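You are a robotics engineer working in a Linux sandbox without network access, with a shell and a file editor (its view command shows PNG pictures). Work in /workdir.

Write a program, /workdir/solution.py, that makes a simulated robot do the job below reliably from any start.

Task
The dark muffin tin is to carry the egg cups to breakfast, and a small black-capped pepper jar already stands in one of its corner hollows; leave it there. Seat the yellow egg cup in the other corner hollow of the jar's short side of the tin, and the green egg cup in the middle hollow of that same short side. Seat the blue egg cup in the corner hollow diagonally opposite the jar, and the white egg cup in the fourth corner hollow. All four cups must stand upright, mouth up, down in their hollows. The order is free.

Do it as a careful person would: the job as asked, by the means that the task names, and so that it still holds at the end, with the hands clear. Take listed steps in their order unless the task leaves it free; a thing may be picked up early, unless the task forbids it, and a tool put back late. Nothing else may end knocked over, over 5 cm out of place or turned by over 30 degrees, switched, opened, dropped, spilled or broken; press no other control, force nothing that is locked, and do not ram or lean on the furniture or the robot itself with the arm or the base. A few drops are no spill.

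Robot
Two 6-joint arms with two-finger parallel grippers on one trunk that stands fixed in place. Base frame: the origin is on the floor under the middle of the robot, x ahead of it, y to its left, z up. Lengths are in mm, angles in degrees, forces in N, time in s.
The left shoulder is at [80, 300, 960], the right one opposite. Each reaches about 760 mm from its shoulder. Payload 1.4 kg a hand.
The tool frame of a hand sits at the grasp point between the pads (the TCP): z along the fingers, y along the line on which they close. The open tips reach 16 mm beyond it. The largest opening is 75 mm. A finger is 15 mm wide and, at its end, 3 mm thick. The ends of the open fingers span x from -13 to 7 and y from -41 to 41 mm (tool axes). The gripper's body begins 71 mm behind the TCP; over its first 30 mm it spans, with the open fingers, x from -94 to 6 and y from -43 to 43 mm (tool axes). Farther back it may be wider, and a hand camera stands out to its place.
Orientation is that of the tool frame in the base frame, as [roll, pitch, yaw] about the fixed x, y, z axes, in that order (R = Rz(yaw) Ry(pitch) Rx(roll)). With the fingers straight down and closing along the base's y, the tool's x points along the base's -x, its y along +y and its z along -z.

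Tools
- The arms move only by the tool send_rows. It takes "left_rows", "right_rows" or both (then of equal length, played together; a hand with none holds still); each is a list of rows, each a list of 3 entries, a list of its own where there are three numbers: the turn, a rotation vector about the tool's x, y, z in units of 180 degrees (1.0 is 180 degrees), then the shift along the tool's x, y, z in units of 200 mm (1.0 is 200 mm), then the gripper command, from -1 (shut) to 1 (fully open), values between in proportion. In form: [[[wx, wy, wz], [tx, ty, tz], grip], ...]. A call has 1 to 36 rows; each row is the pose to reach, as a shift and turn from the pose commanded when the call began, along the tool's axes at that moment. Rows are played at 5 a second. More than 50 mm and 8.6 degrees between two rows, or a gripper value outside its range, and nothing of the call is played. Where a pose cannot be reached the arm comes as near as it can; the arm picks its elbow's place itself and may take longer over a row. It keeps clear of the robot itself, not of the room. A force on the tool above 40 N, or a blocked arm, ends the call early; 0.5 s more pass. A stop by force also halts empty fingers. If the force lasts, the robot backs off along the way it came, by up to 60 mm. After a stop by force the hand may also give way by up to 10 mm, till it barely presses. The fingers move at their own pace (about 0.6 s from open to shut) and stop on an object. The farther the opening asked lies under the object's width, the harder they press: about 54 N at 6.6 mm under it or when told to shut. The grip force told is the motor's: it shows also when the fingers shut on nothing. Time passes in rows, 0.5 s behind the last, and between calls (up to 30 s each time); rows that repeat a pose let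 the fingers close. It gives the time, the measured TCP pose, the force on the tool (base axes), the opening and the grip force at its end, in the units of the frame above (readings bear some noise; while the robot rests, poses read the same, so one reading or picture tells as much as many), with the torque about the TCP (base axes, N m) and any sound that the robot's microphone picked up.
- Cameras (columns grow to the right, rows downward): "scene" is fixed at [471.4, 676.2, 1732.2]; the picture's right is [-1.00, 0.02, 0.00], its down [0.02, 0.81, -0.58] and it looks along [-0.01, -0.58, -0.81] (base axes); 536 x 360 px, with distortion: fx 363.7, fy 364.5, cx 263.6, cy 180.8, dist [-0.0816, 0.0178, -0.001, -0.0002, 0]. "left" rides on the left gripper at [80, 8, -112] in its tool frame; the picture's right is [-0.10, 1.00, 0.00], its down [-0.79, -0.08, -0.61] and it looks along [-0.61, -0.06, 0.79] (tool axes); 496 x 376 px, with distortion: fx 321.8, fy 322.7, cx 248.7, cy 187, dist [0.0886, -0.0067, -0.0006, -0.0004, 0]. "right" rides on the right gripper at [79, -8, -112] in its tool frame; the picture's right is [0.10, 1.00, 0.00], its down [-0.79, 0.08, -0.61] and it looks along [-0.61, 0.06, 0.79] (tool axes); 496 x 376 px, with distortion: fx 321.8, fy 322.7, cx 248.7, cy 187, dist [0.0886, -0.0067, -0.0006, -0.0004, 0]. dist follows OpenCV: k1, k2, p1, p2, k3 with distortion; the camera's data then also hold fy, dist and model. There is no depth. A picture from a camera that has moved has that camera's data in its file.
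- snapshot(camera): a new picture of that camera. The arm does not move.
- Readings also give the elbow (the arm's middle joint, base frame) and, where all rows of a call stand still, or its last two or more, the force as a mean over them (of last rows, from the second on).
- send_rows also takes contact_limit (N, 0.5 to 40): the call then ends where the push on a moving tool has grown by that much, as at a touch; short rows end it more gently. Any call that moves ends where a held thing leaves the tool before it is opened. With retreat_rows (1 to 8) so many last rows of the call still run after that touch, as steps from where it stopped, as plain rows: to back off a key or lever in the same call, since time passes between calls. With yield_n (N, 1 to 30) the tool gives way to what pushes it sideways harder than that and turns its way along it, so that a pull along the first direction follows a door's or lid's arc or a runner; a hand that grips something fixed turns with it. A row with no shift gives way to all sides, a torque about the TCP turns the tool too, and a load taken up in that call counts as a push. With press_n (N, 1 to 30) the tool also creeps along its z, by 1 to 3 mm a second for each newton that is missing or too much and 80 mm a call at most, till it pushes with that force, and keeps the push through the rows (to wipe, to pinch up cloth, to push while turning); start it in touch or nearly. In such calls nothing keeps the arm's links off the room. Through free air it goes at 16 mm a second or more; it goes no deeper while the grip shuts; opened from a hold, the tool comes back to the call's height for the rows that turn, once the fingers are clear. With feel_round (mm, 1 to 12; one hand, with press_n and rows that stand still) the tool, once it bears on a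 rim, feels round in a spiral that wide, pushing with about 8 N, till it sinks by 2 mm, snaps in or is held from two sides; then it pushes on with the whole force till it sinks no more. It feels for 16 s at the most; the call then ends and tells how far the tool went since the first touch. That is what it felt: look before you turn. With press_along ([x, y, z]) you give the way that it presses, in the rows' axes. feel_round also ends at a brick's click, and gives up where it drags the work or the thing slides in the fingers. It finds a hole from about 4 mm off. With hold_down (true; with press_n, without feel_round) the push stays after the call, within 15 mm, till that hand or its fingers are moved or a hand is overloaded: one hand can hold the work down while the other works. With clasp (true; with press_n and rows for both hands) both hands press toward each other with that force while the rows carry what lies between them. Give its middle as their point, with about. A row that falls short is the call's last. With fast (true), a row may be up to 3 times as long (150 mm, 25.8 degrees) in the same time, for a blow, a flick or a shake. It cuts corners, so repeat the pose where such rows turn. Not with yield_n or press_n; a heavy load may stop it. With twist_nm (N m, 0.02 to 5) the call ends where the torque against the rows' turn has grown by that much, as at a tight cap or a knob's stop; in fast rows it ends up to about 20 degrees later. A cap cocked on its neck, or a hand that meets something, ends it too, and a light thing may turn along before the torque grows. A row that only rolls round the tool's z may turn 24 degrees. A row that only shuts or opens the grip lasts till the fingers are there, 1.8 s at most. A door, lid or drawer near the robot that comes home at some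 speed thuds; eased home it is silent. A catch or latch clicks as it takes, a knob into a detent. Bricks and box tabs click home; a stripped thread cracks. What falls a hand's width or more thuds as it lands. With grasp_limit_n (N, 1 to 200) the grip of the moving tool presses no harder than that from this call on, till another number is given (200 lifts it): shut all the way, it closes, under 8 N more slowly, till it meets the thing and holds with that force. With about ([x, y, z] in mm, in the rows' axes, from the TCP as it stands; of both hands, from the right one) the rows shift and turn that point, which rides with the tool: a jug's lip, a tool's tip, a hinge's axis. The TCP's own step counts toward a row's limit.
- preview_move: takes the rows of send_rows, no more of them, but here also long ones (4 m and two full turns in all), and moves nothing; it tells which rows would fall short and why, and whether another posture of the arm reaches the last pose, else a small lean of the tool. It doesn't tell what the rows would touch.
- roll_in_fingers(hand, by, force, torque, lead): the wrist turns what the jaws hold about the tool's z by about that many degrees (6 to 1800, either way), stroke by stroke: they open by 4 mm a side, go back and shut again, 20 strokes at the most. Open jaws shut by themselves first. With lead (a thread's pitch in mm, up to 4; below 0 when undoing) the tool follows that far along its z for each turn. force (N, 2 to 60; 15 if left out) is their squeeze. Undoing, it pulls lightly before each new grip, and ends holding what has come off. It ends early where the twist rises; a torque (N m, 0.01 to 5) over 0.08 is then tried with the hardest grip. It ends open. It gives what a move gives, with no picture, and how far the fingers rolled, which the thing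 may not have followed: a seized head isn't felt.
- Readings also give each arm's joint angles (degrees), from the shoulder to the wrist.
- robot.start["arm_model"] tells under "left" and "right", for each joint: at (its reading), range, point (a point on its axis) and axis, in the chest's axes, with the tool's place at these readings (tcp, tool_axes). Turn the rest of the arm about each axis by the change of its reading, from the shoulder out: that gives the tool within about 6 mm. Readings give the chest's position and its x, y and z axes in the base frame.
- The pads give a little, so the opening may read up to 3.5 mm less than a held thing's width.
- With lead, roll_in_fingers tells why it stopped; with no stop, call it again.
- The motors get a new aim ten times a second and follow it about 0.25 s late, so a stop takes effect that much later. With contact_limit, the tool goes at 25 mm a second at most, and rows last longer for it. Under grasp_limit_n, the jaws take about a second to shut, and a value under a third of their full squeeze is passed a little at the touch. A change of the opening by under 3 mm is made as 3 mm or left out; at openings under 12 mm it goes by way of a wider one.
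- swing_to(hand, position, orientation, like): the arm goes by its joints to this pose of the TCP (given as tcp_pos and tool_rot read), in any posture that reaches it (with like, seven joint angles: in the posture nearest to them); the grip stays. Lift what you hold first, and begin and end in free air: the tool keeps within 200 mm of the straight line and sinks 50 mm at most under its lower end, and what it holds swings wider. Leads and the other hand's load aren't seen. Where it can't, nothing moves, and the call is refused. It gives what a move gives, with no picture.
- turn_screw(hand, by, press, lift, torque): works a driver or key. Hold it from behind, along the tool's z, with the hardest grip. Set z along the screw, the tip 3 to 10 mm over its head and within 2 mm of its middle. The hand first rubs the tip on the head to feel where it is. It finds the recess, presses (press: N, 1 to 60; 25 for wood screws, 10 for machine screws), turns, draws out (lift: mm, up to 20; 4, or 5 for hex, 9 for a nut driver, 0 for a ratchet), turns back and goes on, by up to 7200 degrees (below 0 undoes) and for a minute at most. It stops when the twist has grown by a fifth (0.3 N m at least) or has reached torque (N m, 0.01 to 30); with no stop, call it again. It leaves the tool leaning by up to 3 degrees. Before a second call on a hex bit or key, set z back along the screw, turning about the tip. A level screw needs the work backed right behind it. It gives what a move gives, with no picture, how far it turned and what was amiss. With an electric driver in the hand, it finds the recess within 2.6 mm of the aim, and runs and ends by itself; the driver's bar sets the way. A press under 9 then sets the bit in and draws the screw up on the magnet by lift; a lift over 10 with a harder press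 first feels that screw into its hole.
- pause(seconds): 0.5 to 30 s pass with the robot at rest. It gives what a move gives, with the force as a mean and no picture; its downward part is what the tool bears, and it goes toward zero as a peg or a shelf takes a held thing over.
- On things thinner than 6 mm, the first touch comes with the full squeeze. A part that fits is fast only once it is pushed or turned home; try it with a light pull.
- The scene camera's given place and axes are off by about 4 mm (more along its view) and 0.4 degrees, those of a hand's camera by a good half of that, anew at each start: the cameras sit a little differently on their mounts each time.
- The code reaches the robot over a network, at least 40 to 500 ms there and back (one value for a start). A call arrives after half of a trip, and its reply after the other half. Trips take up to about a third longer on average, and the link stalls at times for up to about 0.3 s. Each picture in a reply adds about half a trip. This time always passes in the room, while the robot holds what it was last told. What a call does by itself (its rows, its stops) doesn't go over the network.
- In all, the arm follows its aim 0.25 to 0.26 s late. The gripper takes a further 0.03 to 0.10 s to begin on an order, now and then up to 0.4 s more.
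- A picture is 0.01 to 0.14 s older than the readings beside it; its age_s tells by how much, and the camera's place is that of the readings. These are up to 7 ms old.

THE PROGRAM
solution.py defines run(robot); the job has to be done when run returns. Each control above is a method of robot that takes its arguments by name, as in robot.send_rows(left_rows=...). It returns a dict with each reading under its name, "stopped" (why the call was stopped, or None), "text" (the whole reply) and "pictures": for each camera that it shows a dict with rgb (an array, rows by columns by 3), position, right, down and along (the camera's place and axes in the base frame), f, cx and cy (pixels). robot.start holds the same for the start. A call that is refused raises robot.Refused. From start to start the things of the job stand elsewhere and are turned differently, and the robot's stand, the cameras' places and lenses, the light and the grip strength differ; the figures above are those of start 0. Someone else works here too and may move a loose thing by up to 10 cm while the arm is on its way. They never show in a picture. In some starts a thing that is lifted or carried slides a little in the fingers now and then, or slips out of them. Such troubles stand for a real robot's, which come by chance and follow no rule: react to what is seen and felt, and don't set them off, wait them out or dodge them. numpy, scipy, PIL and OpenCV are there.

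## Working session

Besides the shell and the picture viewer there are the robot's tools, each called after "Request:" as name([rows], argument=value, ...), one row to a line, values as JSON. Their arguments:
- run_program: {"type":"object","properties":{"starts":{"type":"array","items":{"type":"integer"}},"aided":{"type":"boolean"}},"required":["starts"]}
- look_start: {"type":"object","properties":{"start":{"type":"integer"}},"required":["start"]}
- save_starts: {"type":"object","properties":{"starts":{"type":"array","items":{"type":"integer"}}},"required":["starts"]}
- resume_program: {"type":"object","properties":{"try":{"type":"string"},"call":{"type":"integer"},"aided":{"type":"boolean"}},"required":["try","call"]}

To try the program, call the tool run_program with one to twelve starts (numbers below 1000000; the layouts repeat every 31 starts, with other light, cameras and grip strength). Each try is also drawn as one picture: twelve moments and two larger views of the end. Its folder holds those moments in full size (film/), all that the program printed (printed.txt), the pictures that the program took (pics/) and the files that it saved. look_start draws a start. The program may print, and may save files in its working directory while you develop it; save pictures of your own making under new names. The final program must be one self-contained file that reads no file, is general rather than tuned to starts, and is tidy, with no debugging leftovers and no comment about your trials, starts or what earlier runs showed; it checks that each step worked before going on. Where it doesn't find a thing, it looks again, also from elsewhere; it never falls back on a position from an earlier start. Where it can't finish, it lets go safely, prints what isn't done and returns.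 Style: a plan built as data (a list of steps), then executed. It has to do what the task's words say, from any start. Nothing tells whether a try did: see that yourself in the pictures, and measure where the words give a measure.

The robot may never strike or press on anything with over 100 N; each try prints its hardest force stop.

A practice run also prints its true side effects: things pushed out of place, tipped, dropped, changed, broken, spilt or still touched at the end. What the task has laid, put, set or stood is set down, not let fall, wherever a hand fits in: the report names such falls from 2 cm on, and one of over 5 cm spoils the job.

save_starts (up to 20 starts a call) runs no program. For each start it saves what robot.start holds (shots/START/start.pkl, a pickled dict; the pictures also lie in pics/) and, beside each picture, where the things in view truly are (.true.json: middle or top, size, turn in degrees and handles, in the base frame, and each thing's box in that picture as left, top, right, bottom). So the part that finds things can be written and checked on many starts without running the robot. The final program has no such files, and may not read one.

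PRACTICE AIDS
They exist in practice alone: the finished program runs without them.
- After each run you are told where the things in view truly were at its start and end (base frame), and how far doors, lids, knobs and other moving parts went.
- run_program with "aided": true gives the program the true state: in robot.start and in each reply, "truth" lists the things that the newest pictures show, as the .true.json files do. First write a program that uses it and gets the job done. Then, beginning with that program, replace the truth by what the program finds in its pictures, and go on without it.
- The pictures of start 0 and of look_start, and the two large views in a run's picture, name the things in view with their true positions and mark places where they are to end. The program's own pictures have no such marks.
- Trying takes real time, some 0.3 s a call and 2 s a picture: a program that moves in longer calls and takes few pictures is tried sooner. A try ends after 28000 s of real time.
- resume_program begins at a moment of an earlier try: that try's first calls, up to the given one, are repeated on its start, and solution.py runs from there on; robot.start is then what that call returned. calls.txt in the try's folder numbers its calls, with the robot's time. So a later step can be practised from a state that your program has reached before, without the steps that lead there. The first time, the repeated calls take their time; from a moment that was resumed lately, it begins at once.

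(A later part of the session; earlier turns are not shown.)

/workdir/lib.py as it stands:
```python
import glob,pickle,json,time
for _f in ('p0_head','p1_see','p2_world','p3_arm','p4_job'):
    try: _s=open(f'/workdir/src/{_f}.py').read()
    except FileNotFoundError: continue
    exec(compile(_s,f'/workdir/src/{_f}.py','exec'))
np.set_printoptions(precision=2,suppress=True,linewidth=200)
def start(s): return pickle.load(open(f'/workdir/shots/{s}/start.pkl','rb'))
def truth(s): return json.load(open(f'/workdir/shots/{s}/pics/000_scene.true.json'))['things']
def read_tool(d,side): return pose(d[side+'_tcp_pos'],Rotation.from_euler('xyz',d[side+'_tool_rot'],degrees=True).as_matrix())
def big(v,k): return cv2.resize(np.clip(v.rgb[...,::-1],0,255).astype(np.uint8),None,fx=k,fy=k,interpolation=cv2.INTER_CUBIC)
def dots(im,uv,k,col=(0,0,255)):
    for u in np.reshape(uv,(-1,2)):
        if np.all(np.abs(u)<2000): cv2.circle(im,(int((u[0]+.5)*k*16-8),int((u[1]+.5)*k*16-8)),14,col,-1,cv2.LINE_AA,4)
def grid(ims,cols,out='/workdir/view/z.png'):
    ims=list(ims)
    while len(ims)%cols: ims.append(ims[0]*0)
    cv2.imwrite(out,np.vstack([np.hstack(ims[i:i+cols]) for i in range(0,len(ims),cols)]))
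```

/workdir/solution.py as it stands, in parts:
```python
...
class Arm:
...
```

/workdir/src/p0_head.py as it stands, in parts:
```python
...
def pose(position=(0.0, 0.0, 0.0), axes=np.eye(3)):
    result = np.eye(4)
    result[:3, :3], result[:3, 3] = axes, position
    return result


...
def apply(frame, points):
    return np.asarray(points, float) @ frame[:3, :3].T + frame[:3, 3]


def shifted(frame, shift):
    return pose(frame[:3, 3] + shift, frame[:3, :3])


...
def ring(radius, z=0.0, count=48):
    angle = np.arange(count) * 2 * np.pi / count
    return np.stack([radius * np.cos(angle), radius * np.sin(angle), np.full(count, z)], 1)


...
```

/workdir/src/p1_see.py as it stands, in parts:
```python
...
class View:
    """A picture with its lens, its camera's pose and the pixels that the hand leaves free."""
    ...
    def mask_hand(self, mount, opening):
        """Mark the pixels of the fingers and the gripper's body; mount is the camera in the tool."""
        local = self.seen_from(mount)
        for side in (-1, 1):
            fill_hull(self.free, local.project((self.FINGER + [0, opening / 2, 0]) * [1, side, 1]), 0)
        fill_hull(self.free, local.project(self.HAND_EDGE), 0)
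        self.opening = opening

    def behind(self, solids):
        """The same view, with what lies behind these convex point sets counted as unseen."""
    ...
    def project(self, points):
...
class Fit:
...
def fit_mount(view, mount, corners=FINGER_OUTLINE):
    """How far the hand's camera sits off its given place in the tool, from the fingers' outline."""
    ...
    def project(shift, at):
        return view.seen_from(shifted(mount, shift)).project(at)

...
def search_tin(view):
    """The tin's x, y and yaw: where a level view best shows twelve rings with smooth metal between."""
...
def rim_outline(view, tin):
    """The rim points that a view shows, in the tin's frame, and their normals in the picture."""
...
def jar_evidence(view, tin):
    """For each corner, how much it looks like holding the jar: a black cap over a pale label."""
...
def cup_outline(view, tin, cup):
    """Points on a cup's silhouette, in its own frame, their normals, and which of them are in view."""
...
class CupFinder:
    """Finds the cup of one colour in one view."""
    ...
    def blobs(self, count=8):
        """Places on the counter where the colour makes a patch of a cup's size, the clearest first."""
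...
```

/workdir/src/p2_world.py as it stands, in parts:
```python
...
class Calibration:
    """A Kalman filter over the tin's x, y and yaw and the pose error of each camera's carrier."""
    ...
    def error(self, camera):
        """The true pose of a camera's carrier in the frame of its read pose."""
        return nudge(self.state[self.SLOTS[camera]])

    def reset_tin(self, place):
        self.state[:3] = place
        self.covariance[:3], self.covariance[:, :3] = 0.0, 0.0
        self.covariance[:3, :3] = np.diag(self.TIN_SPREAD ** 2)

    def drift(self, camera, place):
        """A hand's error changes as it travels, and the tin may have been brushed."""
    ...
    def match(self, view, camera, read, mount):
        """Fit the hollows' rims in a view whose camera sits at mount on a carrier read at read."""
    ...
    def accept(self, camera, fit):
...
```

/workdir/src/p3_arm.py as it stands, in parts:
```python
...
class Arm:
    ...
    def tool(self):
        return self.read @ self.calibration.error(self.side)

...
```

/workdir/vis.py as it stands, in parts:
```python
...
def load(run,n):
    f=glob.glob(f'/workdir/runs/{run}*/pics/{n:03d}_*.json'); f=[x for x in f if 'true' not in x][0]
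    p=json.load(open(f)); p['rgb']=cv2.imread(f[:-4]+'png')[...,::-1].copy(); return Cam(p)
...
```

```bash
cd /workdir && cat solution.py && cat sheet.py t_scene.py && python3 -c "
import json;print(json.dumps(json.load(open('shots/0/pics/000_scene.true.json')))[:2500])" && cat runs/004_start0/printed.txt | tail -40 && ls runs/004_start0 runs/004_start0/pics | head -80
```

```text
import numpy as np, pickle, cv2, time
from scipy.spatial.transform import Rotation as Rot
from scipy.optimize import least_squares
np.set_printoptions(precision=1,suppress=True,linewidth=200)
LOG=[]
def orient(az,pitch,roll=0):
    R0=np.diag([-1.,1,-1])
    return Rot.from_euler('z',az,degrees=True).as_matrix()@Rot.from_euler('y',-pitch,degrees=True).as_matrix()@R0@Rot.from_euler('z',roll,degrees=True).as_matrix()
def rpy(v): return Rot.from_euler('xyz',v,degrees=True).as_matrix()
class Kin:
    def __init__(s,m,chest=(0,0,960.)):
        idx=[i for i,a in enumerate(m['axis']) if np.linalg.norm(a)>.5]
        s.idx=idx
        s.at=np.array(m['at'])[idx]; s.rng=np.array(m['range'])[idx]
        s.pt=np.array(m['point'])[idx]+chest; s.ax=np.array(m['axis'])[idx]; s.ax/=np.linalg.norm(s.ax,axis=1)[:,None]
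        s.tcp=np.array(m['tcp'])+chest
        s.R=Rot.from_matrix(np.array(m['tool_axes']).T).as_matrix()
    def fk(s,q,pts=False):
        R=np.eye(3); t=np.zeros(3); P=[]
        for a,p,d in zip(s.ax,s.pt,np.radians(np.asarray(q)-s.at)):
            P.append(R@p+t)
            r=Rot.from_rotvec(a*d).as_matrix()
            t=t+R@(p-r@p); R=R@r
        if pts: return R@s.tcp+t,R@s.R,np.array(P)
        return R@s.tcp+t,R@s.R
    def ik(s,p,R,q0=None):
        q0=s.at if q0 is None else q0
        def f(q):
            a,b=s.fk(q); return np.r_[a-p,200*Rot.from_matrix(R.T@b).as_rotvec()]
        r=least_squares(f,np.clip(q0,s.rng[:,0]+.01,s.rng[:,1]-.01),bounds=(s.rng[:,0],s.rng[:,1]))
        return r.x,np.linalg.norm(r.fun)
class Arm:
    def __init__(s,robot,side):
        s.robot=robot; s.side=side; s.r=robot.start; s.grip=1.
        s.p,s.R=s.meas(); s.k=Kin(robot.start['arm_model'][side]); s.q=s.k.at
        s.base=np.array([60,300. if side=='left' else -300.])
    def meas(s): return np.array(s.r[s.side+'_tcp_pos']),rpy(s.r[s.side+'_tool_rot'])
    def az(s,p): return np.degrees(np.arctan2(p[1]-s.base[1],p[0]-s.base[0]))
    def go(s,p=None,R=None,grip=None,step=30,hold=1,tag='',**kw):
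        p=s.p if p is None else np.array(p,float); R=s.R if R is None else R
        g=s.grip if grip is None else grip
        d=s.R.T@(p-s.p); w=Rot.from_matrix(s.R.T@R).as_rotvec(degrees=True)
        n=int(max(1,np.ceil(np.linalg.norm(d)/step),np.ceil(np.linalg.norm(w)/7)))
        rows=[[list(w*i/n/180),list(d*i/n/200),g] for i in range(1,n+1)]
        q=s.q
        for w_,d_,_ in rows:
            q,e=s.k.ik(s.p+s.R@np.array(d_)*200,s.R@Rot.from_rotvec(np.array(w_)*np.pi).as_matrix(),q)
            if e>1: print('UNREACHABLE',tag,p,q,e); return None
        s.q=q
        rows+= [rows[-1]]*hold
        s.r=s.robot.send_rows(**{s.side+'_rows':rows},**kw)
        s.p,s.R,s.grip=p,R,g
        mp,mR=s.meas()
        print(tag,s.side,'t',s.r['time_s'],'cmd',p,'err',mp-p,Rot.from_matrix(mR@R.T).as_rotvec(degrees=True),'F',s.r[s.side+'_ft_force'],'w',s.r[s.side+'_gripper_width'],s.r[s.side+'_finger_force'],s.r['stopped'],'q',q)
        LOG.append(dict(tag=tag,side=s.side,p=p,R=R,r=s.r))
        return s.r
    def snap(s,cam=None,tag=''):
        r=s.robot.snapshot(camera=cam or s.side)
        LOG.append(dict(tag=tag,side=s.side,p=s.p,R=s.R,r=r)); return r
def run(robot):
    try: body(robot)
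    finally: pickle.dump(LOG,open('log.pkl','wb'))
def body(robot):
    L=Arm(robot,'left'); Rr=Arm(robot,'right')
    L.go(L.p+[0,0,140],orient(0,10),tag='up')
    Rr.go(Rr.p+[0,0,140],orient(0,10),tag='up')
    L.snap('scene')
    for p,pitch in (([400,230,1060],20),([450,200,1020],22),([477,300,1000],20),([477,300,970],20),([560,300,1010],35),([560,300,975],35),([500,420,1030],25),([510,425,990],22),([515,430,970],22),([515,430,1000],40),([640,390,1000],50),([660,390,980],50),([600,380,1020],50),([520,140,1020],40),([600,85,980],50),([400,350,1060],20)):
        if L.go(p,orient(L.az(p),pitch),tag='p'):
            L.snap()
    for p,pitch in (([400,-150,1060],25),([480,-60,1000],25),([580,-70,1000],45),([477,60,1000],40),([400,-250,1060],25)):
        if Rr.go(p,orient(Rr.az(p),pitch),tag='p'):
            Rr.snap()
import sys,glob,cv2,numpy as np,os
def sheet(files,out,cols=4,sc=1.0,flip=True):
    ims=[]
    for f in files:
        im=cv2.imread(f)
        if flip and 'scene' not in f: im=im[::-1,::-1].copy()
        im=cv2.resize(im,(int(496*sc),int(376*sc)),interpolation=cv2.INTER_AREA)
        cv2.putText(im,os.path.basename(f)[:-4],(5,20),0,0.6,(0,255,255),2)
        ims.append(im)
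    while len(ims)%cols: ims.append(np.zeros_like(ims[0]))
    cv2.imwrite(out,np.vstack([np.hstack(ims[i:i+cols]) for i in range(0,len(ims),cols)]))
if __name__=='__main__':
    run=sys.argv[1]; a,b=int(sys.argv[2]),int(sys.argv[3])
    fs=[f for f in sorted(glob.glob(f'runs/{run}*/pics/*.png')) if a<=int(os.path.basename(f)[:3])<=b]
    sheet(fs,'view/s.png',int(sys.argv[4]) if len(sys.argv)>4 else 4,float(sys.argv[5]) if len(sys.argv)>5 else 1)
from lib import *
names=['white','green','yellow','blue']
for s in range(31):
    d=start(s); T=truth(s); t0=time.time()
    jar=[x['centre'] for x in T if x['name']=='pepper jar'][0]; tt=np.array([jar[0]-83,jar[1]-120])
    v=View(d['pictures']['scene']); g=search_tin(v); t1=time.time()
    cal=Calibration(); cal.reset_tin(g); f=cal.match(v,'scene',v.pose,np.eye(4)); cal.accept('scene',f); v.pose=v.pose@cal.error('scene')
    ev=jar_evidence(v,cal.tin); k=norm(apply(cal.tin,CORNERS)[:,:2]-jar[:2],axis=1).argmin()
    o=f'{s}'
    for n,c in zip(names,[x['centre'] for x in T if x['name']=='egg cup']):
        F=CupFinder(v,cal.tin,n); S=[F.fit(pose(b),(8,8,1),1) for b in F.blobs()]; S=sorted([x for x in S if x],key=lambda x:-x.score)
        cc=np.array(c)+np.r_[cal.state[:2]-tt,0]; good=[x for x in S if norm(x.pose[:3,3]-cc)<25]; bad=[x for x in S if norm(x.pose[:3,3]-cc)>=25]
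        o+=f' {n[0]} '+(f'{good[0].score:.2f}/{norm(good[0].pose[:2,3]-c[:2]-(cal.state[:2]-tt)):.0f}' if good else 'MISS')+(f'({bad[0].score:.2f})' if bad else '')
    print(o)
{"time_s": 0.0, "things": [{"name": "egg cup", "centre": [503.0, -50.0, 917.0], "size": [46.0, 40.0, 44.0], "yaw": -158.0, "tilt": 0, "foot_top_z": [895.0, 939.0], "box": [238, 127, 254, 148]}, {"name": "muffin tin", "top": [643.0, 60.0, 899.0], "size": [31.0, 31.0], "yaw": -90.0}, {"name": "egg cup", "centre": [693.0, 395.0, 917.0], "size": [46.0, 40.0, 44.0], "yaw": -11.0, "tilt": 0, "foot_top_z": [895.0, 939.0], "box": [152, 273, 175, 297]}, {"name": "muffin tin", "top": [560.0, 300.0, 899.0], "size": [31.0, 31.0], "yaw": -90.0}, {"name": "egg cup", "centre": [520.0, 430.0, 917.0], "size": [46.0, 40.0, 44.0], "yaw": -79.0, "tilt": 0, "foot_top_z": [895.0, 939.0], "box": [228, 287, 249, 311]}, {"name": "muffin tin", "top": [477.0, 300.0, 899.0], "size": [31.0, 31.0], "yaw": -90.0}, {"name": "egg cup", "centre": [630.0, -43.0, 917.0], "size": [46.0, 40.0, 44.0], "yaw": -53.0, "tilt": 0, "foot_top_z": [895.0, 939.0], "box": [195, 130, 211, 151]}, {"name": "muffin tin", "top": [477.0, 60.0, 899.0], "size": [31.0, 31.0], "yaw": -90.0}, {"name": "probe thermometer", "centre": [502.0, -381.0, 904.0], "size": [34.0, 250.0, 18.0], "yaw": -160.0, "tilt": 0, "foot_top_z": [895.0, 913.0], "box": [235, 51, 264, 95]}, {"name": "muffin tin", "centre": [560.0, 180.0, 911.0], "size": [350.0, 265.0, 33.0], "yaw": -90.0, "tilt": 0, "foot_top_z": [895.0, 928.0], "box": [166, 150, 278, 268]}, {"name": "top cutlery drawer", "centre": [595.0, 375.0, 796.0], "handles": [[366.0, 375.0, 823.0]], "moves": "slides", "axis": [-1.0, 0.0, 0.0], "now": 0.0, "shut_open": [0.0, 410.0], "box": [298, 264, 307, 322]}, {"name": "top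 utensil drawer", "centre": [595.0, -205.0, 796.0], "handles": [[366.0, -205.0, 823.0]], "moves": "slides", "axis": [-1.0, 0.0, 0.0], "now": 0.0, "shut_open": [0.0, 410.0], "box": [284, 104, 290, 141]}, {"name": "pepper jar", "centre": [643.0, 300.0, 941.0], "size": [44.0, 44.0, 85.0], "yaw": -90.0, "tilt": 0, "foot_top_z": [899.0, 984.0], "box": [176, 228, 199, 258]}, {"name": "middle cutlery drawer", "centre": [570.0, 375.0, 588.0], "handles": [[366.0, 375.0, 709.0]], "moves": "slides", "axis": [-1.0, 0.0, 0.0], "now": 0.0, "shut_open": [0.0, 410.0]}, {"name": "middle utensil drawer", "centre": [570.0, -205.0, 588.0], "handles": [[366.0, -205.0, 709.0]], "moves": "slides", "axis": [-1.0, 0.0, 0.0], "now": 0.0, "shut_open": [0.0, 410.0]}, {"name": "kettle switch", "centre": [703.0, -138.0, 933.0], "handles": [[699.0, -140.0, 937.0]], "moves": "turns", "axis": [0
up left t 1.9 cmd [ 306.5  299.2 1024.8] err [-3.8 -0.2 -4.8] [-0.2  0.6 -0.1] F [-2.0, 0.1, -3.6] w 74.9 0.0 None q [ 0.2 -4.3 97.6 76.7 90.   0.2]
up right t 4.0 cmd [ 306.5 -299.2 1024.3] err [-0.1 -0.1 -4.2] [ 0.   0.8 -0.1] F [0.5, 0.4, -3.1] w 74.9 0.0 None q [ 0.2 -4.3 97.8 76.6 90.   0.2]
p left t 6.7 cmd [ 400.  230. 1060.] err [-5.1  1.  -0.4] [-0.2  0.1  0.3] F [-3.2, 0.1, -1.8] w 74.9 0.1 None q [11.6 10.3 74.6 75.  90.  -0. ]
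p left t 8.9 cmd [ 450.  200. 1020.] err [-4.9  1.9 -0.5] [-0.1  0.2  0.3] F [-3.9, 1.1, -2.3] w 74.9 0.1 None q [14.4 19.  73.4 65.6 90.  -0. ]
p left t 11.3 cmd [ 477.  300. 1000.] err [-2.4 -0.3  0.5] [ 0.1 -0.1 -0.1] F [-5.5, 0.3, -1.9] w 74.9 0.1 None q [-0.  23.9 70.8 65.3 90.  -0. ]
p left t 13.1 cmd [477. 300. 970.] err [ 1.3 -0.2  2.6] [ 0.1 -0.2 -0.1] F [2.7, 0.0, 0.8] w 74.9 0.0 None q [-0.  23.2 78.7 58.1 90.  -0. ]
p left t 15.5 cmd [ 560.  300. 1010.] err [-3.2 -0.6  1.6] [ 0.   0.4 -0.1] F [-9.1, -0.4, -3.7] w 74.9 0.2 None q [-0.  29.4 64.8 50.8 90.   0. ]
p left t 17.5 cmd [560. 300. 975.] err [ 0.  -0.6 -0.6] [ 0.   0.4 -0.1] F [4.1, 0.9, 2.1] w 74.9 0.1 None q [-0.  28.5 74.1 42.4 90.   0. ]
p left t 20.1 cmd [ 500.  420. 1030.] err [-0.5 -1.3  1.1] [ 0.2 -0.6 -0. ] F [-6.3, -2.2, -2.8] w 74.9 0.0 None q [-15.3  30.7  54.6  69.6  90.    0. ]
p left t 22.1 cmd [510. 425. 990.] err [ 0.3 -1.8  5.2] [ 0.2 -0.8 -0.1] F [0.1, 0.1, 1.1] w 74.9 0.0 None q [-15.5  34.9  56.7  66.3  90.    0. ]
p left t 23.9 cmd [515. 430. 970.] err [ 0.7 -1.   5.7] [ 0.2 -0.7 -0.1] F [-0.2, -1.1, 1.7] w 74.9 0.1 None q [-15.9  35.7  60.1  62.2  90.    0. ]
p left t 26.2 cmd [ 515.  430. 1000.] err [ 0.9 -1.  -2.8] [-0.2  0.8 -0. ] F [5.3, 1.0, 1.4] w 74.9 0.2 None q [-15.9  17.7  85.9  36.4  90.    0. ]
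p left t 28.8 cmd [ 640.  390. 1000.] err [-5.4  0.9  1.9] [-0.2  0.4  0.2] F [-6.4, -0.3, -1.2] w 74.9 0.0 None q [-8.8 37.2 62.6 30.3 90.   0. ]
p left t 30.6 cmd [660. 390. 980.] err [-4.8 -0.2  1.8] [-0.1  0.7  0.3] F [-7.8, -0.5, -2.1] w 74.9 0.0 None q [-8.5 42.7 57.9 29.5 90.   0. ]
p left t 32.8 cmd [ 600.  380. 1020.] err [ 1.   1.2 -1.3] [-0.   0.1  0.3] F [5.3, 2.3, 1.8] w 74.9 0.0 None q [-8.4 26.6 74.5 29.  90.   0. ]
p left t 36.2 cmd [ 520.  140. 1020.] err [-1.   1.4  0.8] [-0.1 -0.5  0. ] F [-3.8, 1.9, -2.9] w 74.9 0.1 None q [19.2 21.2 76.6 42.2 90.   0. ]
p left t 38.6 cmd [600.  85. 980.] err [-1.7  4.2  2.6] [0.  0.2 0.4] F [-4.4, 1.5, -0.6] w 74.9 0.1 None q [21.7 35.5 69.8 24.7 90.   0. ]
p left t 42.7 cmd [ 400.  350. 1060.] err [ 0.2 -0.6 -5.3] [0.3 0.7 0.1] F [-0.3, -0.3, -0.7] w 74.9 0.0 None q [-8.4  9.5 75.6 74.9 90.  -0. ]
p right t 45.5 cmd [ 400. -150. 1060.] err [-1.8 -3.8  0.7] [ 0.   0.3 -0.5] F [-3.2, -1.4, -2.7] w 74.9 0.1 None q [23.8 10.9 75.1 69.  90.   0. ]
p right t 48.1 cmd [ 480.  -60. 1000.] err [ 0.5 -1.7  3.9] [ 0.3 -0.3 -0.3] F [-0.3, -0.7, 0.3] w 74.9 0.0 None q [29.7 36.9 51.9 66.2 90.   0. ]
p right t 50.5 cmd [ 580.  -70. 1000.] err [-0.2  0.6  7.5] [ 0.2 -0.5  0. ] F [-3.5, -1.5, 0.5] w 74.9 0.0 None q [23.9 37.2 59.6 38.2 90.   0. ]
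p right t 53.4 cmd [ 477.   60. 1000.] err [1.1 0.8 6.5] [ 0.6 -0.7 -0. ] F [-2.1, -3.3, 0.3] w 74.9 0.0 None q [40.8 37.8 56.  46.2 90.   0. ]
p right t 57.3 cmd [ 400. -250. 1060.] err [ 1.7  1.8 -2. ] [-0.   0.2 -0.3] F [-3.9, 0.7, -3.4] w 74.9 0.1 None q [ 8.4  4.5 82.4 68.1 90.   0. ]
runs/004_start0:
calls.txt
film
film.png
log.pkl
pics
printed.txt
solution.py

runs/004_start0/pics:
000_left.json
000_left.png
000_right.json
000_right.png
000_scene.json
000_scene.png
003_scene.json
003_scene.png
005_left.json
005_left.png
007_left.json
007_left.png
010_left.json
010_left.png
012_left.json
012_left.png
014_left.json
014_left.png
017_left.json
017_left.png
019_left.json
019_left.png
021_left.json
021_left.png
024_left.json
024_left.png
026_left.json
026_left.png
028_left.json
028_left.png
031_left.json
031_left.png
033_left.json
033_left.png
036_left.json
036_left.png
038_left.json
038_left.png
041_left.json
041_left.png
043_right.json
043_right.png
046_right.json
046_right.png
048_right.json
048_right.png
051_right.json
051_right.png
053_right.json
053_right.png
```

View /workdir/runs/004_start0/film.png

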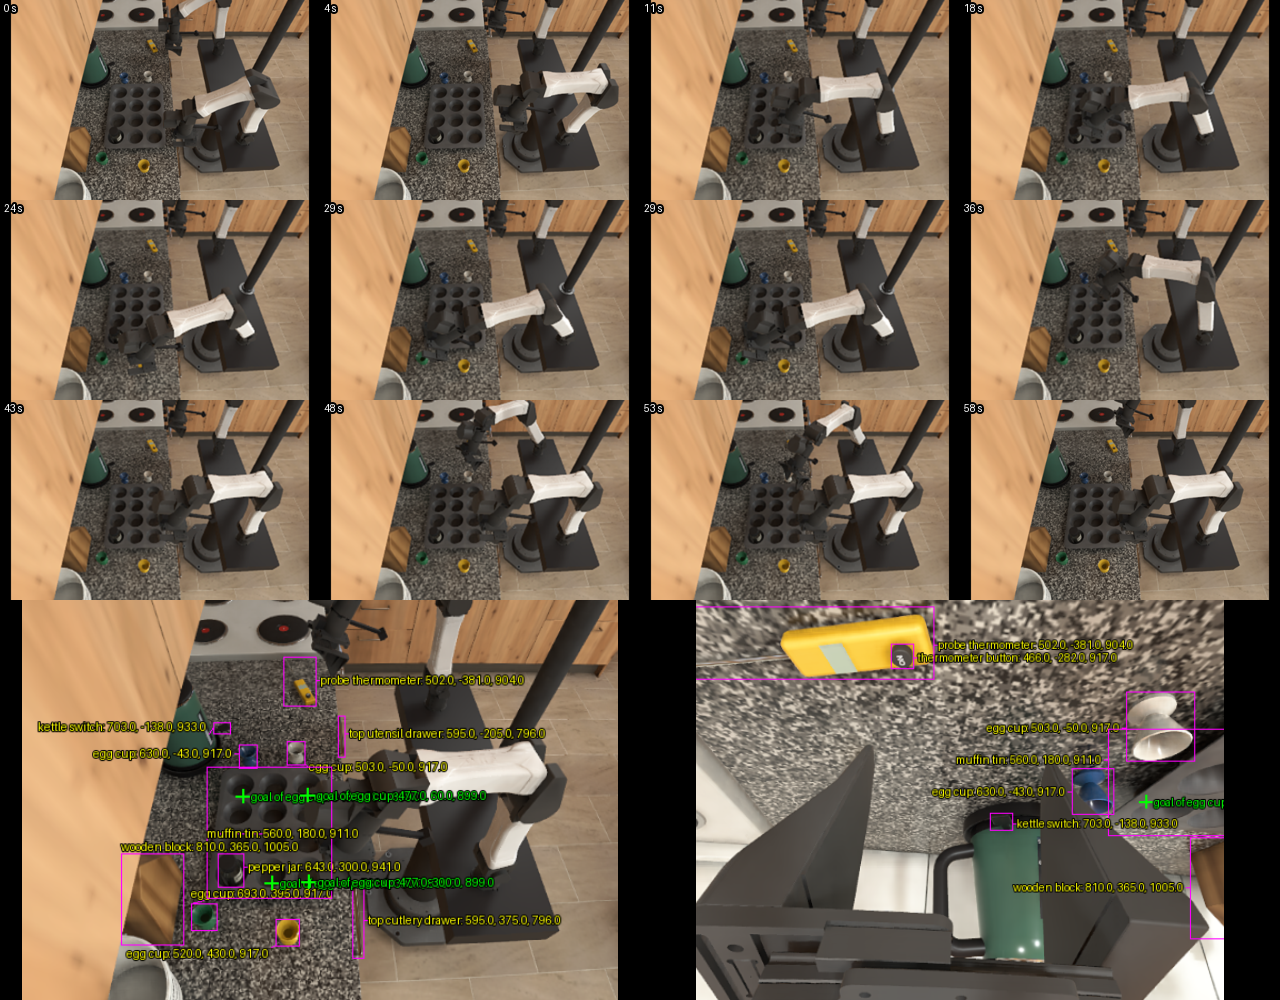

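```bash
cd /workdir && cat > t_hand.py <<'E'
from lib import *
LOG=pickle.load(open('runs/004_start0/log.pkl','rb'))
d=start(0)
class R: start=d; Refused=Exception
cal=Calibration(); arms={s:Arm(R,s,cal) for s in('left','right')}
names=['white','green','yellow','blue']
T=dict(zip(names,[np.array(x['centre']) for x in truth(0) if x['name']=='egg cup']))
ims=[]
for e in LOG:
    for cam,p in e['r'].get('pictures',{}).items():
        t0=time.time(); v=View(p)
        if cam=='scene':
            cal.reset_tin(search_tin(v)); f=cal.match(v,'scene',v.pose,np.eye(4)); cal.accept('scene',f); print('scene',cal.state[:3],f.support); continue
        a=arms[cam]; read=v.pose@inv(a.given_mount)
        if a.mount is a.given_mount:
            m=fit_mount(v,a.given_mount); a.mount=shifted(a.given_mount,m.values); print('mount',m.values,m.support)
        v.mask_hand(a.mount,75); cal.drift(cam,read[:3,3]); v.tool=read@cal.error(cam); v.pose=v.tool@a.mount
        jar=np.vstack([ring(22,z,16) for z in (928,984)])+[643,300,0]
        f=cal.match(v.behind([jar]+[apply(pose(c),np.vstack([BOWL,FOOT])) for c in T.values()]),cam,read,a.mount)
        if f and f.support>.5: cal.accept(cam,f)
        v.tool=read@cal.error(cam); v.pose=v.tool@a.mount
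        o=f'{cam[0]} {read[:3,3].round()} '+(f'sup {f.support:.2f} n {f.count}' if f else 'none')+f' tin {cal.state[:3]} err {cal.state[cal.SLOTS[cam]].round(1)} t{time.time()-t0:.1f} jar{jar_evidence(v,cal.tin).round(1)}'
        im=big(v,1); dots(im,v.project(apply(cal.tin,rim_outline(v,cal.tin)[0])),1)
        for n in names:
            F=CupFinder(v,cal.tin,n); S=[F.fit(pose(b),(8,8,2),1) for b in F.blobs()]; S=sorted([x for x in S if x],key=lambda x:-x.score)
            for x in S[:2]:
                if x.score>.3: o+=f'\n     {n} {x.score:.2f} v{x.in_view:.2f} {(x.pose[:3,3]-T[n]-np.r_[cal.state[:2]-[560,180],0]).round(1)}'; dots(im,v.project(apply(x.pose,cup_outline(v,cal.tin,x.pose)[0])),1,(0,255,0))
        print(o,f't{time.time()-t0:.1f}'); ims.append(im[::-1,::-1])
grid(ims[:12],4)
E
python3 t_hand.py
```

```text
scene [561.98 170.28  90.24] 0.8180555555555555
mount [ 2.36  2.46 -4.52] 0.6583333333333333
l [ 395.  231. 1060.] sup 0.91 n 550 tin [561.81 175.03  90.19] err [-1.4 -4.5 -0.8 -0.5 -0.3  2.1] t0.1 jar[-0.2 -0.7  0.  -0.4]
     white 0.87 v0.86 [ 1.9 -2.6 -0.4]
     white 0.36 v0.30 [-145.5  141.    -0.6]
     green 0.83 v1.00 [ 1.3  1.3 -1.5]
     yellow 0.34 v0.24 [-38.5 -19.2  -0.7] t1.6
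l [ 446.  202. 1019.] sup 0.91 n 555 tin [561.59 174.98  90.14] err [-1.2 -4.3 -0.9 -0.6 -0.3  2.1] t0.1 jar[-0.4 -0.7  0.   0. ]
     white 0.78 v0.36 [ 2.  -3.1 -0.5]
     white 0.46 v0.33 [132.7 350.7  -2.7]
     green 0.70 v0.14 [-10.4   0.8   2.1]
     green 0.33 v0.53 [ 153.6 -465.7    1.8] t1.8
l [ 475.  300. 1001.] sup 0.93 n 428 tin [559.73 176.32  90.  ] err [ 1.4 -4.  -2.2 -0.1 -0.3  2.4] t0.1 jar[ 0.   0.   1.2 -0.7]
     white 0.65 v0.47 [128.8 350.3  -3.5]
     white 0.41 v0.37 [-51.5 431.8  -1.3]
     green 0.57 v0.26 [ 127.3 -502.6    3.5]
     yellow 0.76 v0.83 [ 0.9  0.7 -0.3] t1.5
l [478. 300. 972.] sup 0.94 n 347 tin [559.74 176.38  89.99] err [ 1.6 -4.1 -2.2 -0.2 -0.3  2.4] t0.1 jar[ 0.   0.   1.  -0.7]
     white 0.71 v0.47 [133.3 350.1  -3.3]
     white 0.43 v0.52 [170.4 555.5  -0.2]
     yellow 0.80 v0.62 [ 0.9  0.7 -0.2] t1.6
l [ 557.  300. 1012.] sup 0.95 n 259 tin [560.19 176.53  90.02] err [ 1.5 -4.2 -2.5 -0.1 -0.2  2.5] t0.1 jar[0.  0.  1.2 0. ]
     white 0.49 v0.49 [128.8 350.3  -2.9]
     white 0.41 v0.29 [ 98.2 499.1  -0. ]
     green 0.81 v0.85 [ 2.   1.1 -1.2] t1.3
l [561. 299. 974.] sup 0.93 n 260 tin [560.19 176.47  90.02] err [ 1.4 -3.9 -2.5 -0.1 -0.2  2.5] t0.1 jar[0. 0. 1. 0.]
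     white 0.65 v0.48 [136.4 350.3  -3.7]
     white 0.40 v0.14 [263.8 157.6   0.5]
     green 0.89 v0.53 [-1.6 -0.6  1.3]
     green 0.37 v0.32 [61.5 21.2  1.6] t1.6
l [ 500.  419. 1031.] sup 0.99 n 121 tin [560.39 176.93  89.94] err [ 1.6 -3.1 -2.6  0.  -0.3  2.4] t0.1 jar[0. 0. 1. 0.]
     green 0.89 v0.90 [ 1.5 -0.1 -0.6]
     yellow 0.80 v0.75 [0.3 0.1 0.8] t1.2
l [510. 423. 995.] sup 0.90 n 92 tin [560.38 176.96  89.94] err [ 1.7 -3.3 -2.6  0.1 -0.3  2.5] t0.1 jar[0. 0. 0. 0.]
     white 0.31 v0.51 [134.  348.7  -3.3]
     green 0.93 v0.70 [-1.5 -0.7  1.1]
     yellow 0.75 v1.00 [0.5 0.3 0.6] t1.4
l [516. 429. 975.] sup 0.78 n 55 tin [560.44 176.9   89.94] err [ 1.7 -3.2 -2.4  0.2 -0.3  2.5] t0.1 jar[0. 0. 0. 0.]
     white 0.31 v0.17 [252.2 247.4  -1.1]
     white 0.30 v0.40 [337.7 646.3   1.4]
     green 0.96 v0.56 [ 1.1 -0.8 -0. ]
     yellow 0.81 v1.00 [0.7 0.3 0.5] t1.5
l [516. 429. 997.] sup 0.84 n 58 tin [560.54 177.    89.93] err [ 1.7 -3.3 -2.5  0.2 -0.3  2.4] t0.1 jar[0.  0.  0.1 0. ]
     white 0.31 v0.50 [151.7 347.4  -5.3]
     green 0.89 v0.72 [ 1.4 -0.4  0.2]
     yellow 0.92 v0.61 [1.1 0.2 0.4] t1.3
l [ 635.  391. 1002.] none tin [560.54 177.    89.93] err [ 1.7 -3.3 -2.5  0.2 -0.3  2.4] t0.0 jar[0. 0. 0. 0.]
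     green 0.91 v0.81 [ 4.1 -2.6 -1.3]
     green 0.90 v0.79 [-3.3 -2.9  1.3] t1.0
l [656. 390. 981.] none tin [560.54 177.    89.93] err [ 1.7 -3.3 -2.5  0.2 -0.3  2.4] t0.0 jar[0. 0. 0. 0.]
     white 0.39 v0.23 [215.  301.8  -0.3]
     white 0.38 v0.21 [139.4 347.1  -3.9]
     green 0.93 v1.00 [ 1.8 -2.7 -0.4]
     green 0.93 v1.00 [ 3.9 -2.5 -1.1] t1.3
l [ 601.  382. 1019.] none tin [560.54 177.    89.93] err [ 1.7 -3.3 -2.5  0.2 -0.3  2.4] t0.0 jar[0. 0. 0. 0.]
     white 0.48 v0.40 [130.3 350.5  -3.9]
     green 0.92 v0.86 [ 2.6 -2.7 -0.5]
     green 0.90 v0.90 [ 7.5 -2.2 -2.2] t1.1
l [ 520.  142. 1021.] sup 0.95 n 336 tin [559.96 177.5   89.83] err [ 0.9 -1.8 -1.7 -0.5 -0.   2.7] t0.1 jar[-0.4  0.   0.   0. ]
     blue 0.95 v0.72 [ 3.3 -5.1 -1.8] t1.6
l [599.  89. 982.] sup 0.98 n 175 tin [559.75 177.21  89.74] err [ 1.5 -1.7 -1.9 -0.5  0.   2.9] t0.1 jar[-0.5  0.   0.   0. ]
     white 0.32 v0.98 [ 276.8 -174.7    3.7]
     blue 0.95 v0.63 [ 4.9 -8.7 -1.9]
     blue 0.93 v0.59 [-2.9  1.5  1.3] t1.8
l [ 400.  350. 1055.] sup 0.86 n 359 tin [559.47 176.96  89.71] err [ 1.2 -2.  -2.5  0.  -0.3  2.7] t0.1 jar[ 0.   0.   1.3 -0.6]
     white 0.65 v0.49 [129.8 350.2  -2.8]
     white 0.39 v0.36 [109.3 514.3   0.1]
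     green 0.88 v1.00 [ 3.2 -0.4 -1. ]
     green 0.37 v0.39 [ 168.5 -466.3    1.7]
     yellow 0.69 v0.72 [ 2.6  0.9 -0.2] t1.6
mount [ 0.66  1.12 -2.46] 0.7333333333333333
r [ 398. -154. 1061.] sup 0.81 n 341 tin [559.65 177.63  89.79] err [ 2.  -0.6 -0.2  0.3 -0.3  3.3] t0.1 jar[-0.7 -0.2  0.   0. ]
     white 0.84 v1.00 [ 3.   4.4 -2.4]
     white 0.80 v1.00 [ 0.4  2.5 -0.4]
     green 0.39 v1.00 [ 126.2 -404.     1.3]
     green 0.33 v1.00 [ 170.6 -385.4    0.9]
     blue 0.95 v1.00 [-0.8  1.6 -0.4] t2.0
r [ 480.  -62. 1004.] sup 0.86 n 333 tin [559.63 177.86  89.81] err [ 3.2 -0.8 -0.2  0.5 -0.2  3.2] t0.1 jar[-0.7 -0.7  0.   0. ]
     white 0.89 v1.00 [-0.3  1.4 -0.1]
     white 0.32 v0.91 [269.5  82.1  -0.6]
     green 0.44 v0.29 [ 169.7 -397.    -0.4]
     green 0.39 v0.47 [ 147.4 -535.7    2.5]
     blue 0.99 v0.65 [ 0.1  1.  -0.4] t2.1
r [ 579.  -69. 1007.] sup 0.86 n 203 tin [560.09 177.6   89.69] err [ 3.   0.5 -1.2  0.2 -0.   3.1] t0.1 jar[0. 0. 0. 0.]
     white 0.44 v0.20 [345.6 683.7  -0.3]
     white 0.32 v0.34 [247.  197.8  -2. ]
     blue 1.00 v0.80 [ 0.1  1.2 -0.8]
     blue 0.99 v0.79 [-2.9 -0.5  0.5] t2.3
r [ 478.   61. 1006.] sup 0.91 n 584 tin [559.96 177.42  89.64] err [ 4.  -0.2 -1.   0.7  0.   3.1] t0.2 jar[ 0.   0.   1.  -0.7]
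     white 0.62 v0.50 [342.3 672.7   1.1]
     white 0.53 v0.60 [-12.5 519.4  -0.7]
     yellow 0.72 v0.61 [ 8.3 24.6 -4.2] t2.2
r [ 402. -248. 1058.] sup 0.81 n 122 tin [559.76 177.31  89.65] err [ 3.7  0.  -1.8  0.2 -0.4  3.3] t0.1 jar[-0.7  0.   0.   0. ]
     white 0.79 v1.00 [ 0.7  3.8 -0.9]
     white 0.42 v0.32 [ -39.3 -357.4   -0.7]
     blue 0.97 v0.37 [-6.2 -3.2  2.3] t1.8
```

```bash
cd /workdir && cat > t_hand2.py <<'E'
from lib import *
LOG=pickle.load(open('runs/004_start0/log.pkl','rb'))
d=start(0)
class R: start=d; Refused=Exception
cal=Calibration(); arms={s:Arm(R,s,cal) for s in('left','right')}
for s,a in arms.items():
    m=fit_mount(View(d['pictures'][s]),a.given_mount); print(s,m.values,m.support,np.sqrt(np.diag(m.covariance))); a.mount=shifted(a.given_mount,m.values)
names=['white','green','yellow','blue']
T=dict(zip(names,[np.array(x['centre']) for x in truth(0) if x['name']=='egg cup']))
ims=[];k=0
for e in LOG:
    for cam,p in e['r'].get('pictures',{}).items():
        t0=time.time(); v=View(p)
        if cam=='scene':
            cal.reset_tin(search_tin(v)); f=cal.match(v,'scene',v.pose,np.eye(4)); cal.accept('scene',f); continue
        a=arms[cam]; read=v.pose@inv(a.given_mount); k+=1
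        m=fit_mount(v,a.given_mount); print(k,'mount',m.values,round(m.support,2))
        v.mask_hand(a.mount,75); cal.drift(cam,read[:3,3]); v.tool=read@cal.error(cam); v.pose=v.tool@a.mount
        jar=np.vstack([ring(22,z,16) for z in (928,984)])+[643,300,0]
        f=cal.match(v.behind([jar]+[apply(pose(c),np.vstack([BOWL,FOOT])) for c in T.values()]),cam,read,a.mount)
        if f and f.support>.5: cal.accept(cam,f)
        v.tool=read@cal.error(cam); v.pose=v.tool@a.mount
        n={9:'yellow',10:'yellow',11:'green',12:'green',15:'blue',19:'blue',18:'white',21:'white'}.get(k)
        if n:
            F=CupFinder(v,cal.tin,n)
            for dx in (-12,12):
                x=F.fit(pose(T[n]+[dx,0,0]),(10,10,3),1); x2=F.fit(x.pose,(10,10,3),1)
                print('   ',n,(x.pose[:3,3]-T[n]).round(1),round(x.score,2),(x2.pose[:3,3]-T[n]).round(1),round(x2.score,2))
            im=big(v,3); P,N,S=cup_outline(v,cal.tin,x.pose); dots(im,v.project(apply(x.pose,P[S])),3,(0,0,255)); dots(im,v.project(apply(x.pose,P[~S])),3,(255,0,255))
            c=(v.project(x.pose[:3,3])*3).astype(int); im=cv2.copyMakeBorder(im,240,240,240,240,0)[c[1]:c[1]+480,c[0]+40:c[0]+440]
            ims.append(im[::-1,::-1])
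grid(ims,4)
E
python3 t_hand2.py
```

```text
left [ 2.65  2.28 -4.2 ] 0.8833333333333333 [0.17 0.08 0.42]
right [ 0.36  1.01 -2.51] 0.85 [0.16 0.08 0.4 ]
1 mount [ 2.36  2.46 -4.52] 0.66
2 mount [ 1.69  2.51 -4.78] 0.59
3 mount [ 2.75  2.29 -4.05] 0.62
4 mount [ 1.87  2.48 -5.16] 0.7
5 mount [ 2.72  2.36 -4.11] 0.88
6 mount [ 2.86  2.31 -4.05] 0.78
7 mount [ 2.78  2.29 -4.2 ] 0.78
8 mount [ 2.84  2.27 -4.31] 0.78
9 mount [ 2.73  2.3  -4.24] 0.79
    yellow [ 0.7 -3.   0.8] 0.81 [ 0.8 -2.9  0.7] 0.81
    yellow [ 0.9 -2.9  0.6] 0.81 [ 0.8 -2.9  0.7] 0.81
10 mount [ 2.66  2.3  -3.96] 0.9
    yellow [ 0.5 -3.   1.1] 0.91 [ 0.7 -3.   1. ] 0.91
    yellow [ 1.  -2.9  0.8] 0.91 [ 0.9 -3.   0.9] 0.91
11 mount [ 2.82  2.33 -4.16] 0.83
    green [ 1.3 -5.8 -0.1] 0.91 [ 1.8 -5.8 -0.3] 0.91
    green [ 2.6 -5.8 -0.6] 0.91 [ 1.9 -5.8 -0.3] 0.92
12 mount [ 2.79  2.33 -4.18] 0.9
    green [ 2.3 -5.8 -0.4] 0.93 [ 2.6 -5.8 -0.5] 0.94
    green [ 2.8 -5.8 -0.6] 0.94 [ 2.7 -5.8 -0.5] 0.94
13 mount [ 2.75  2.3  -3.9 ] 0.81
14 mount [ 2.8   2.31 -3.54] 0.84
15 mount [ 2.74  2.44 -4.39] 0.83
    blue [-0.5 -4.9  0.3] 0.94 [ 0.1 -5.8  0. ] 0.95
    blue [ 0.6 -6.3 -0.2] 0.95 [ 0.4 -6.  -0.1] 0.95
16 mount [ 2.5   2.41 -4.27] 0.72
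17 mount [ 0.66  1.12 -2.46] 0.73
18 mount [ 0.46  1.26 -2.03] 0.59
    white [-0.6 -0.7 -0.1] 0.89 [-0.6 -0.7 -0.1] 0.9
    white [-0.5 -0.6 -0.2] 0.89 [-0.6 -0.7 -0.1] 0.9
19 mount [ 0.27  1.25 -1.37] 0.68
    blue [ 0.2 -1.2 -0.7] 1.0 [ 1.2 -0.7 -1.2] 1.0
    blue [ 1.3 -0.6 -1.3] 1.0 [ 1.  -0.8 -1.2] 1.0
20 mount [ 0.54  1.   -2.06] 0.92
21 mount [ 0.5   1.04 -2.98] 0.73
    white [ 1.3  1.8 -1.5] 0.81 [ 2.6  3.1 -2.7] 0.83
    white [ 2.1  2.7 -2.3] 0.83 [ 3.1  3.7 -3.1] 0.84
```

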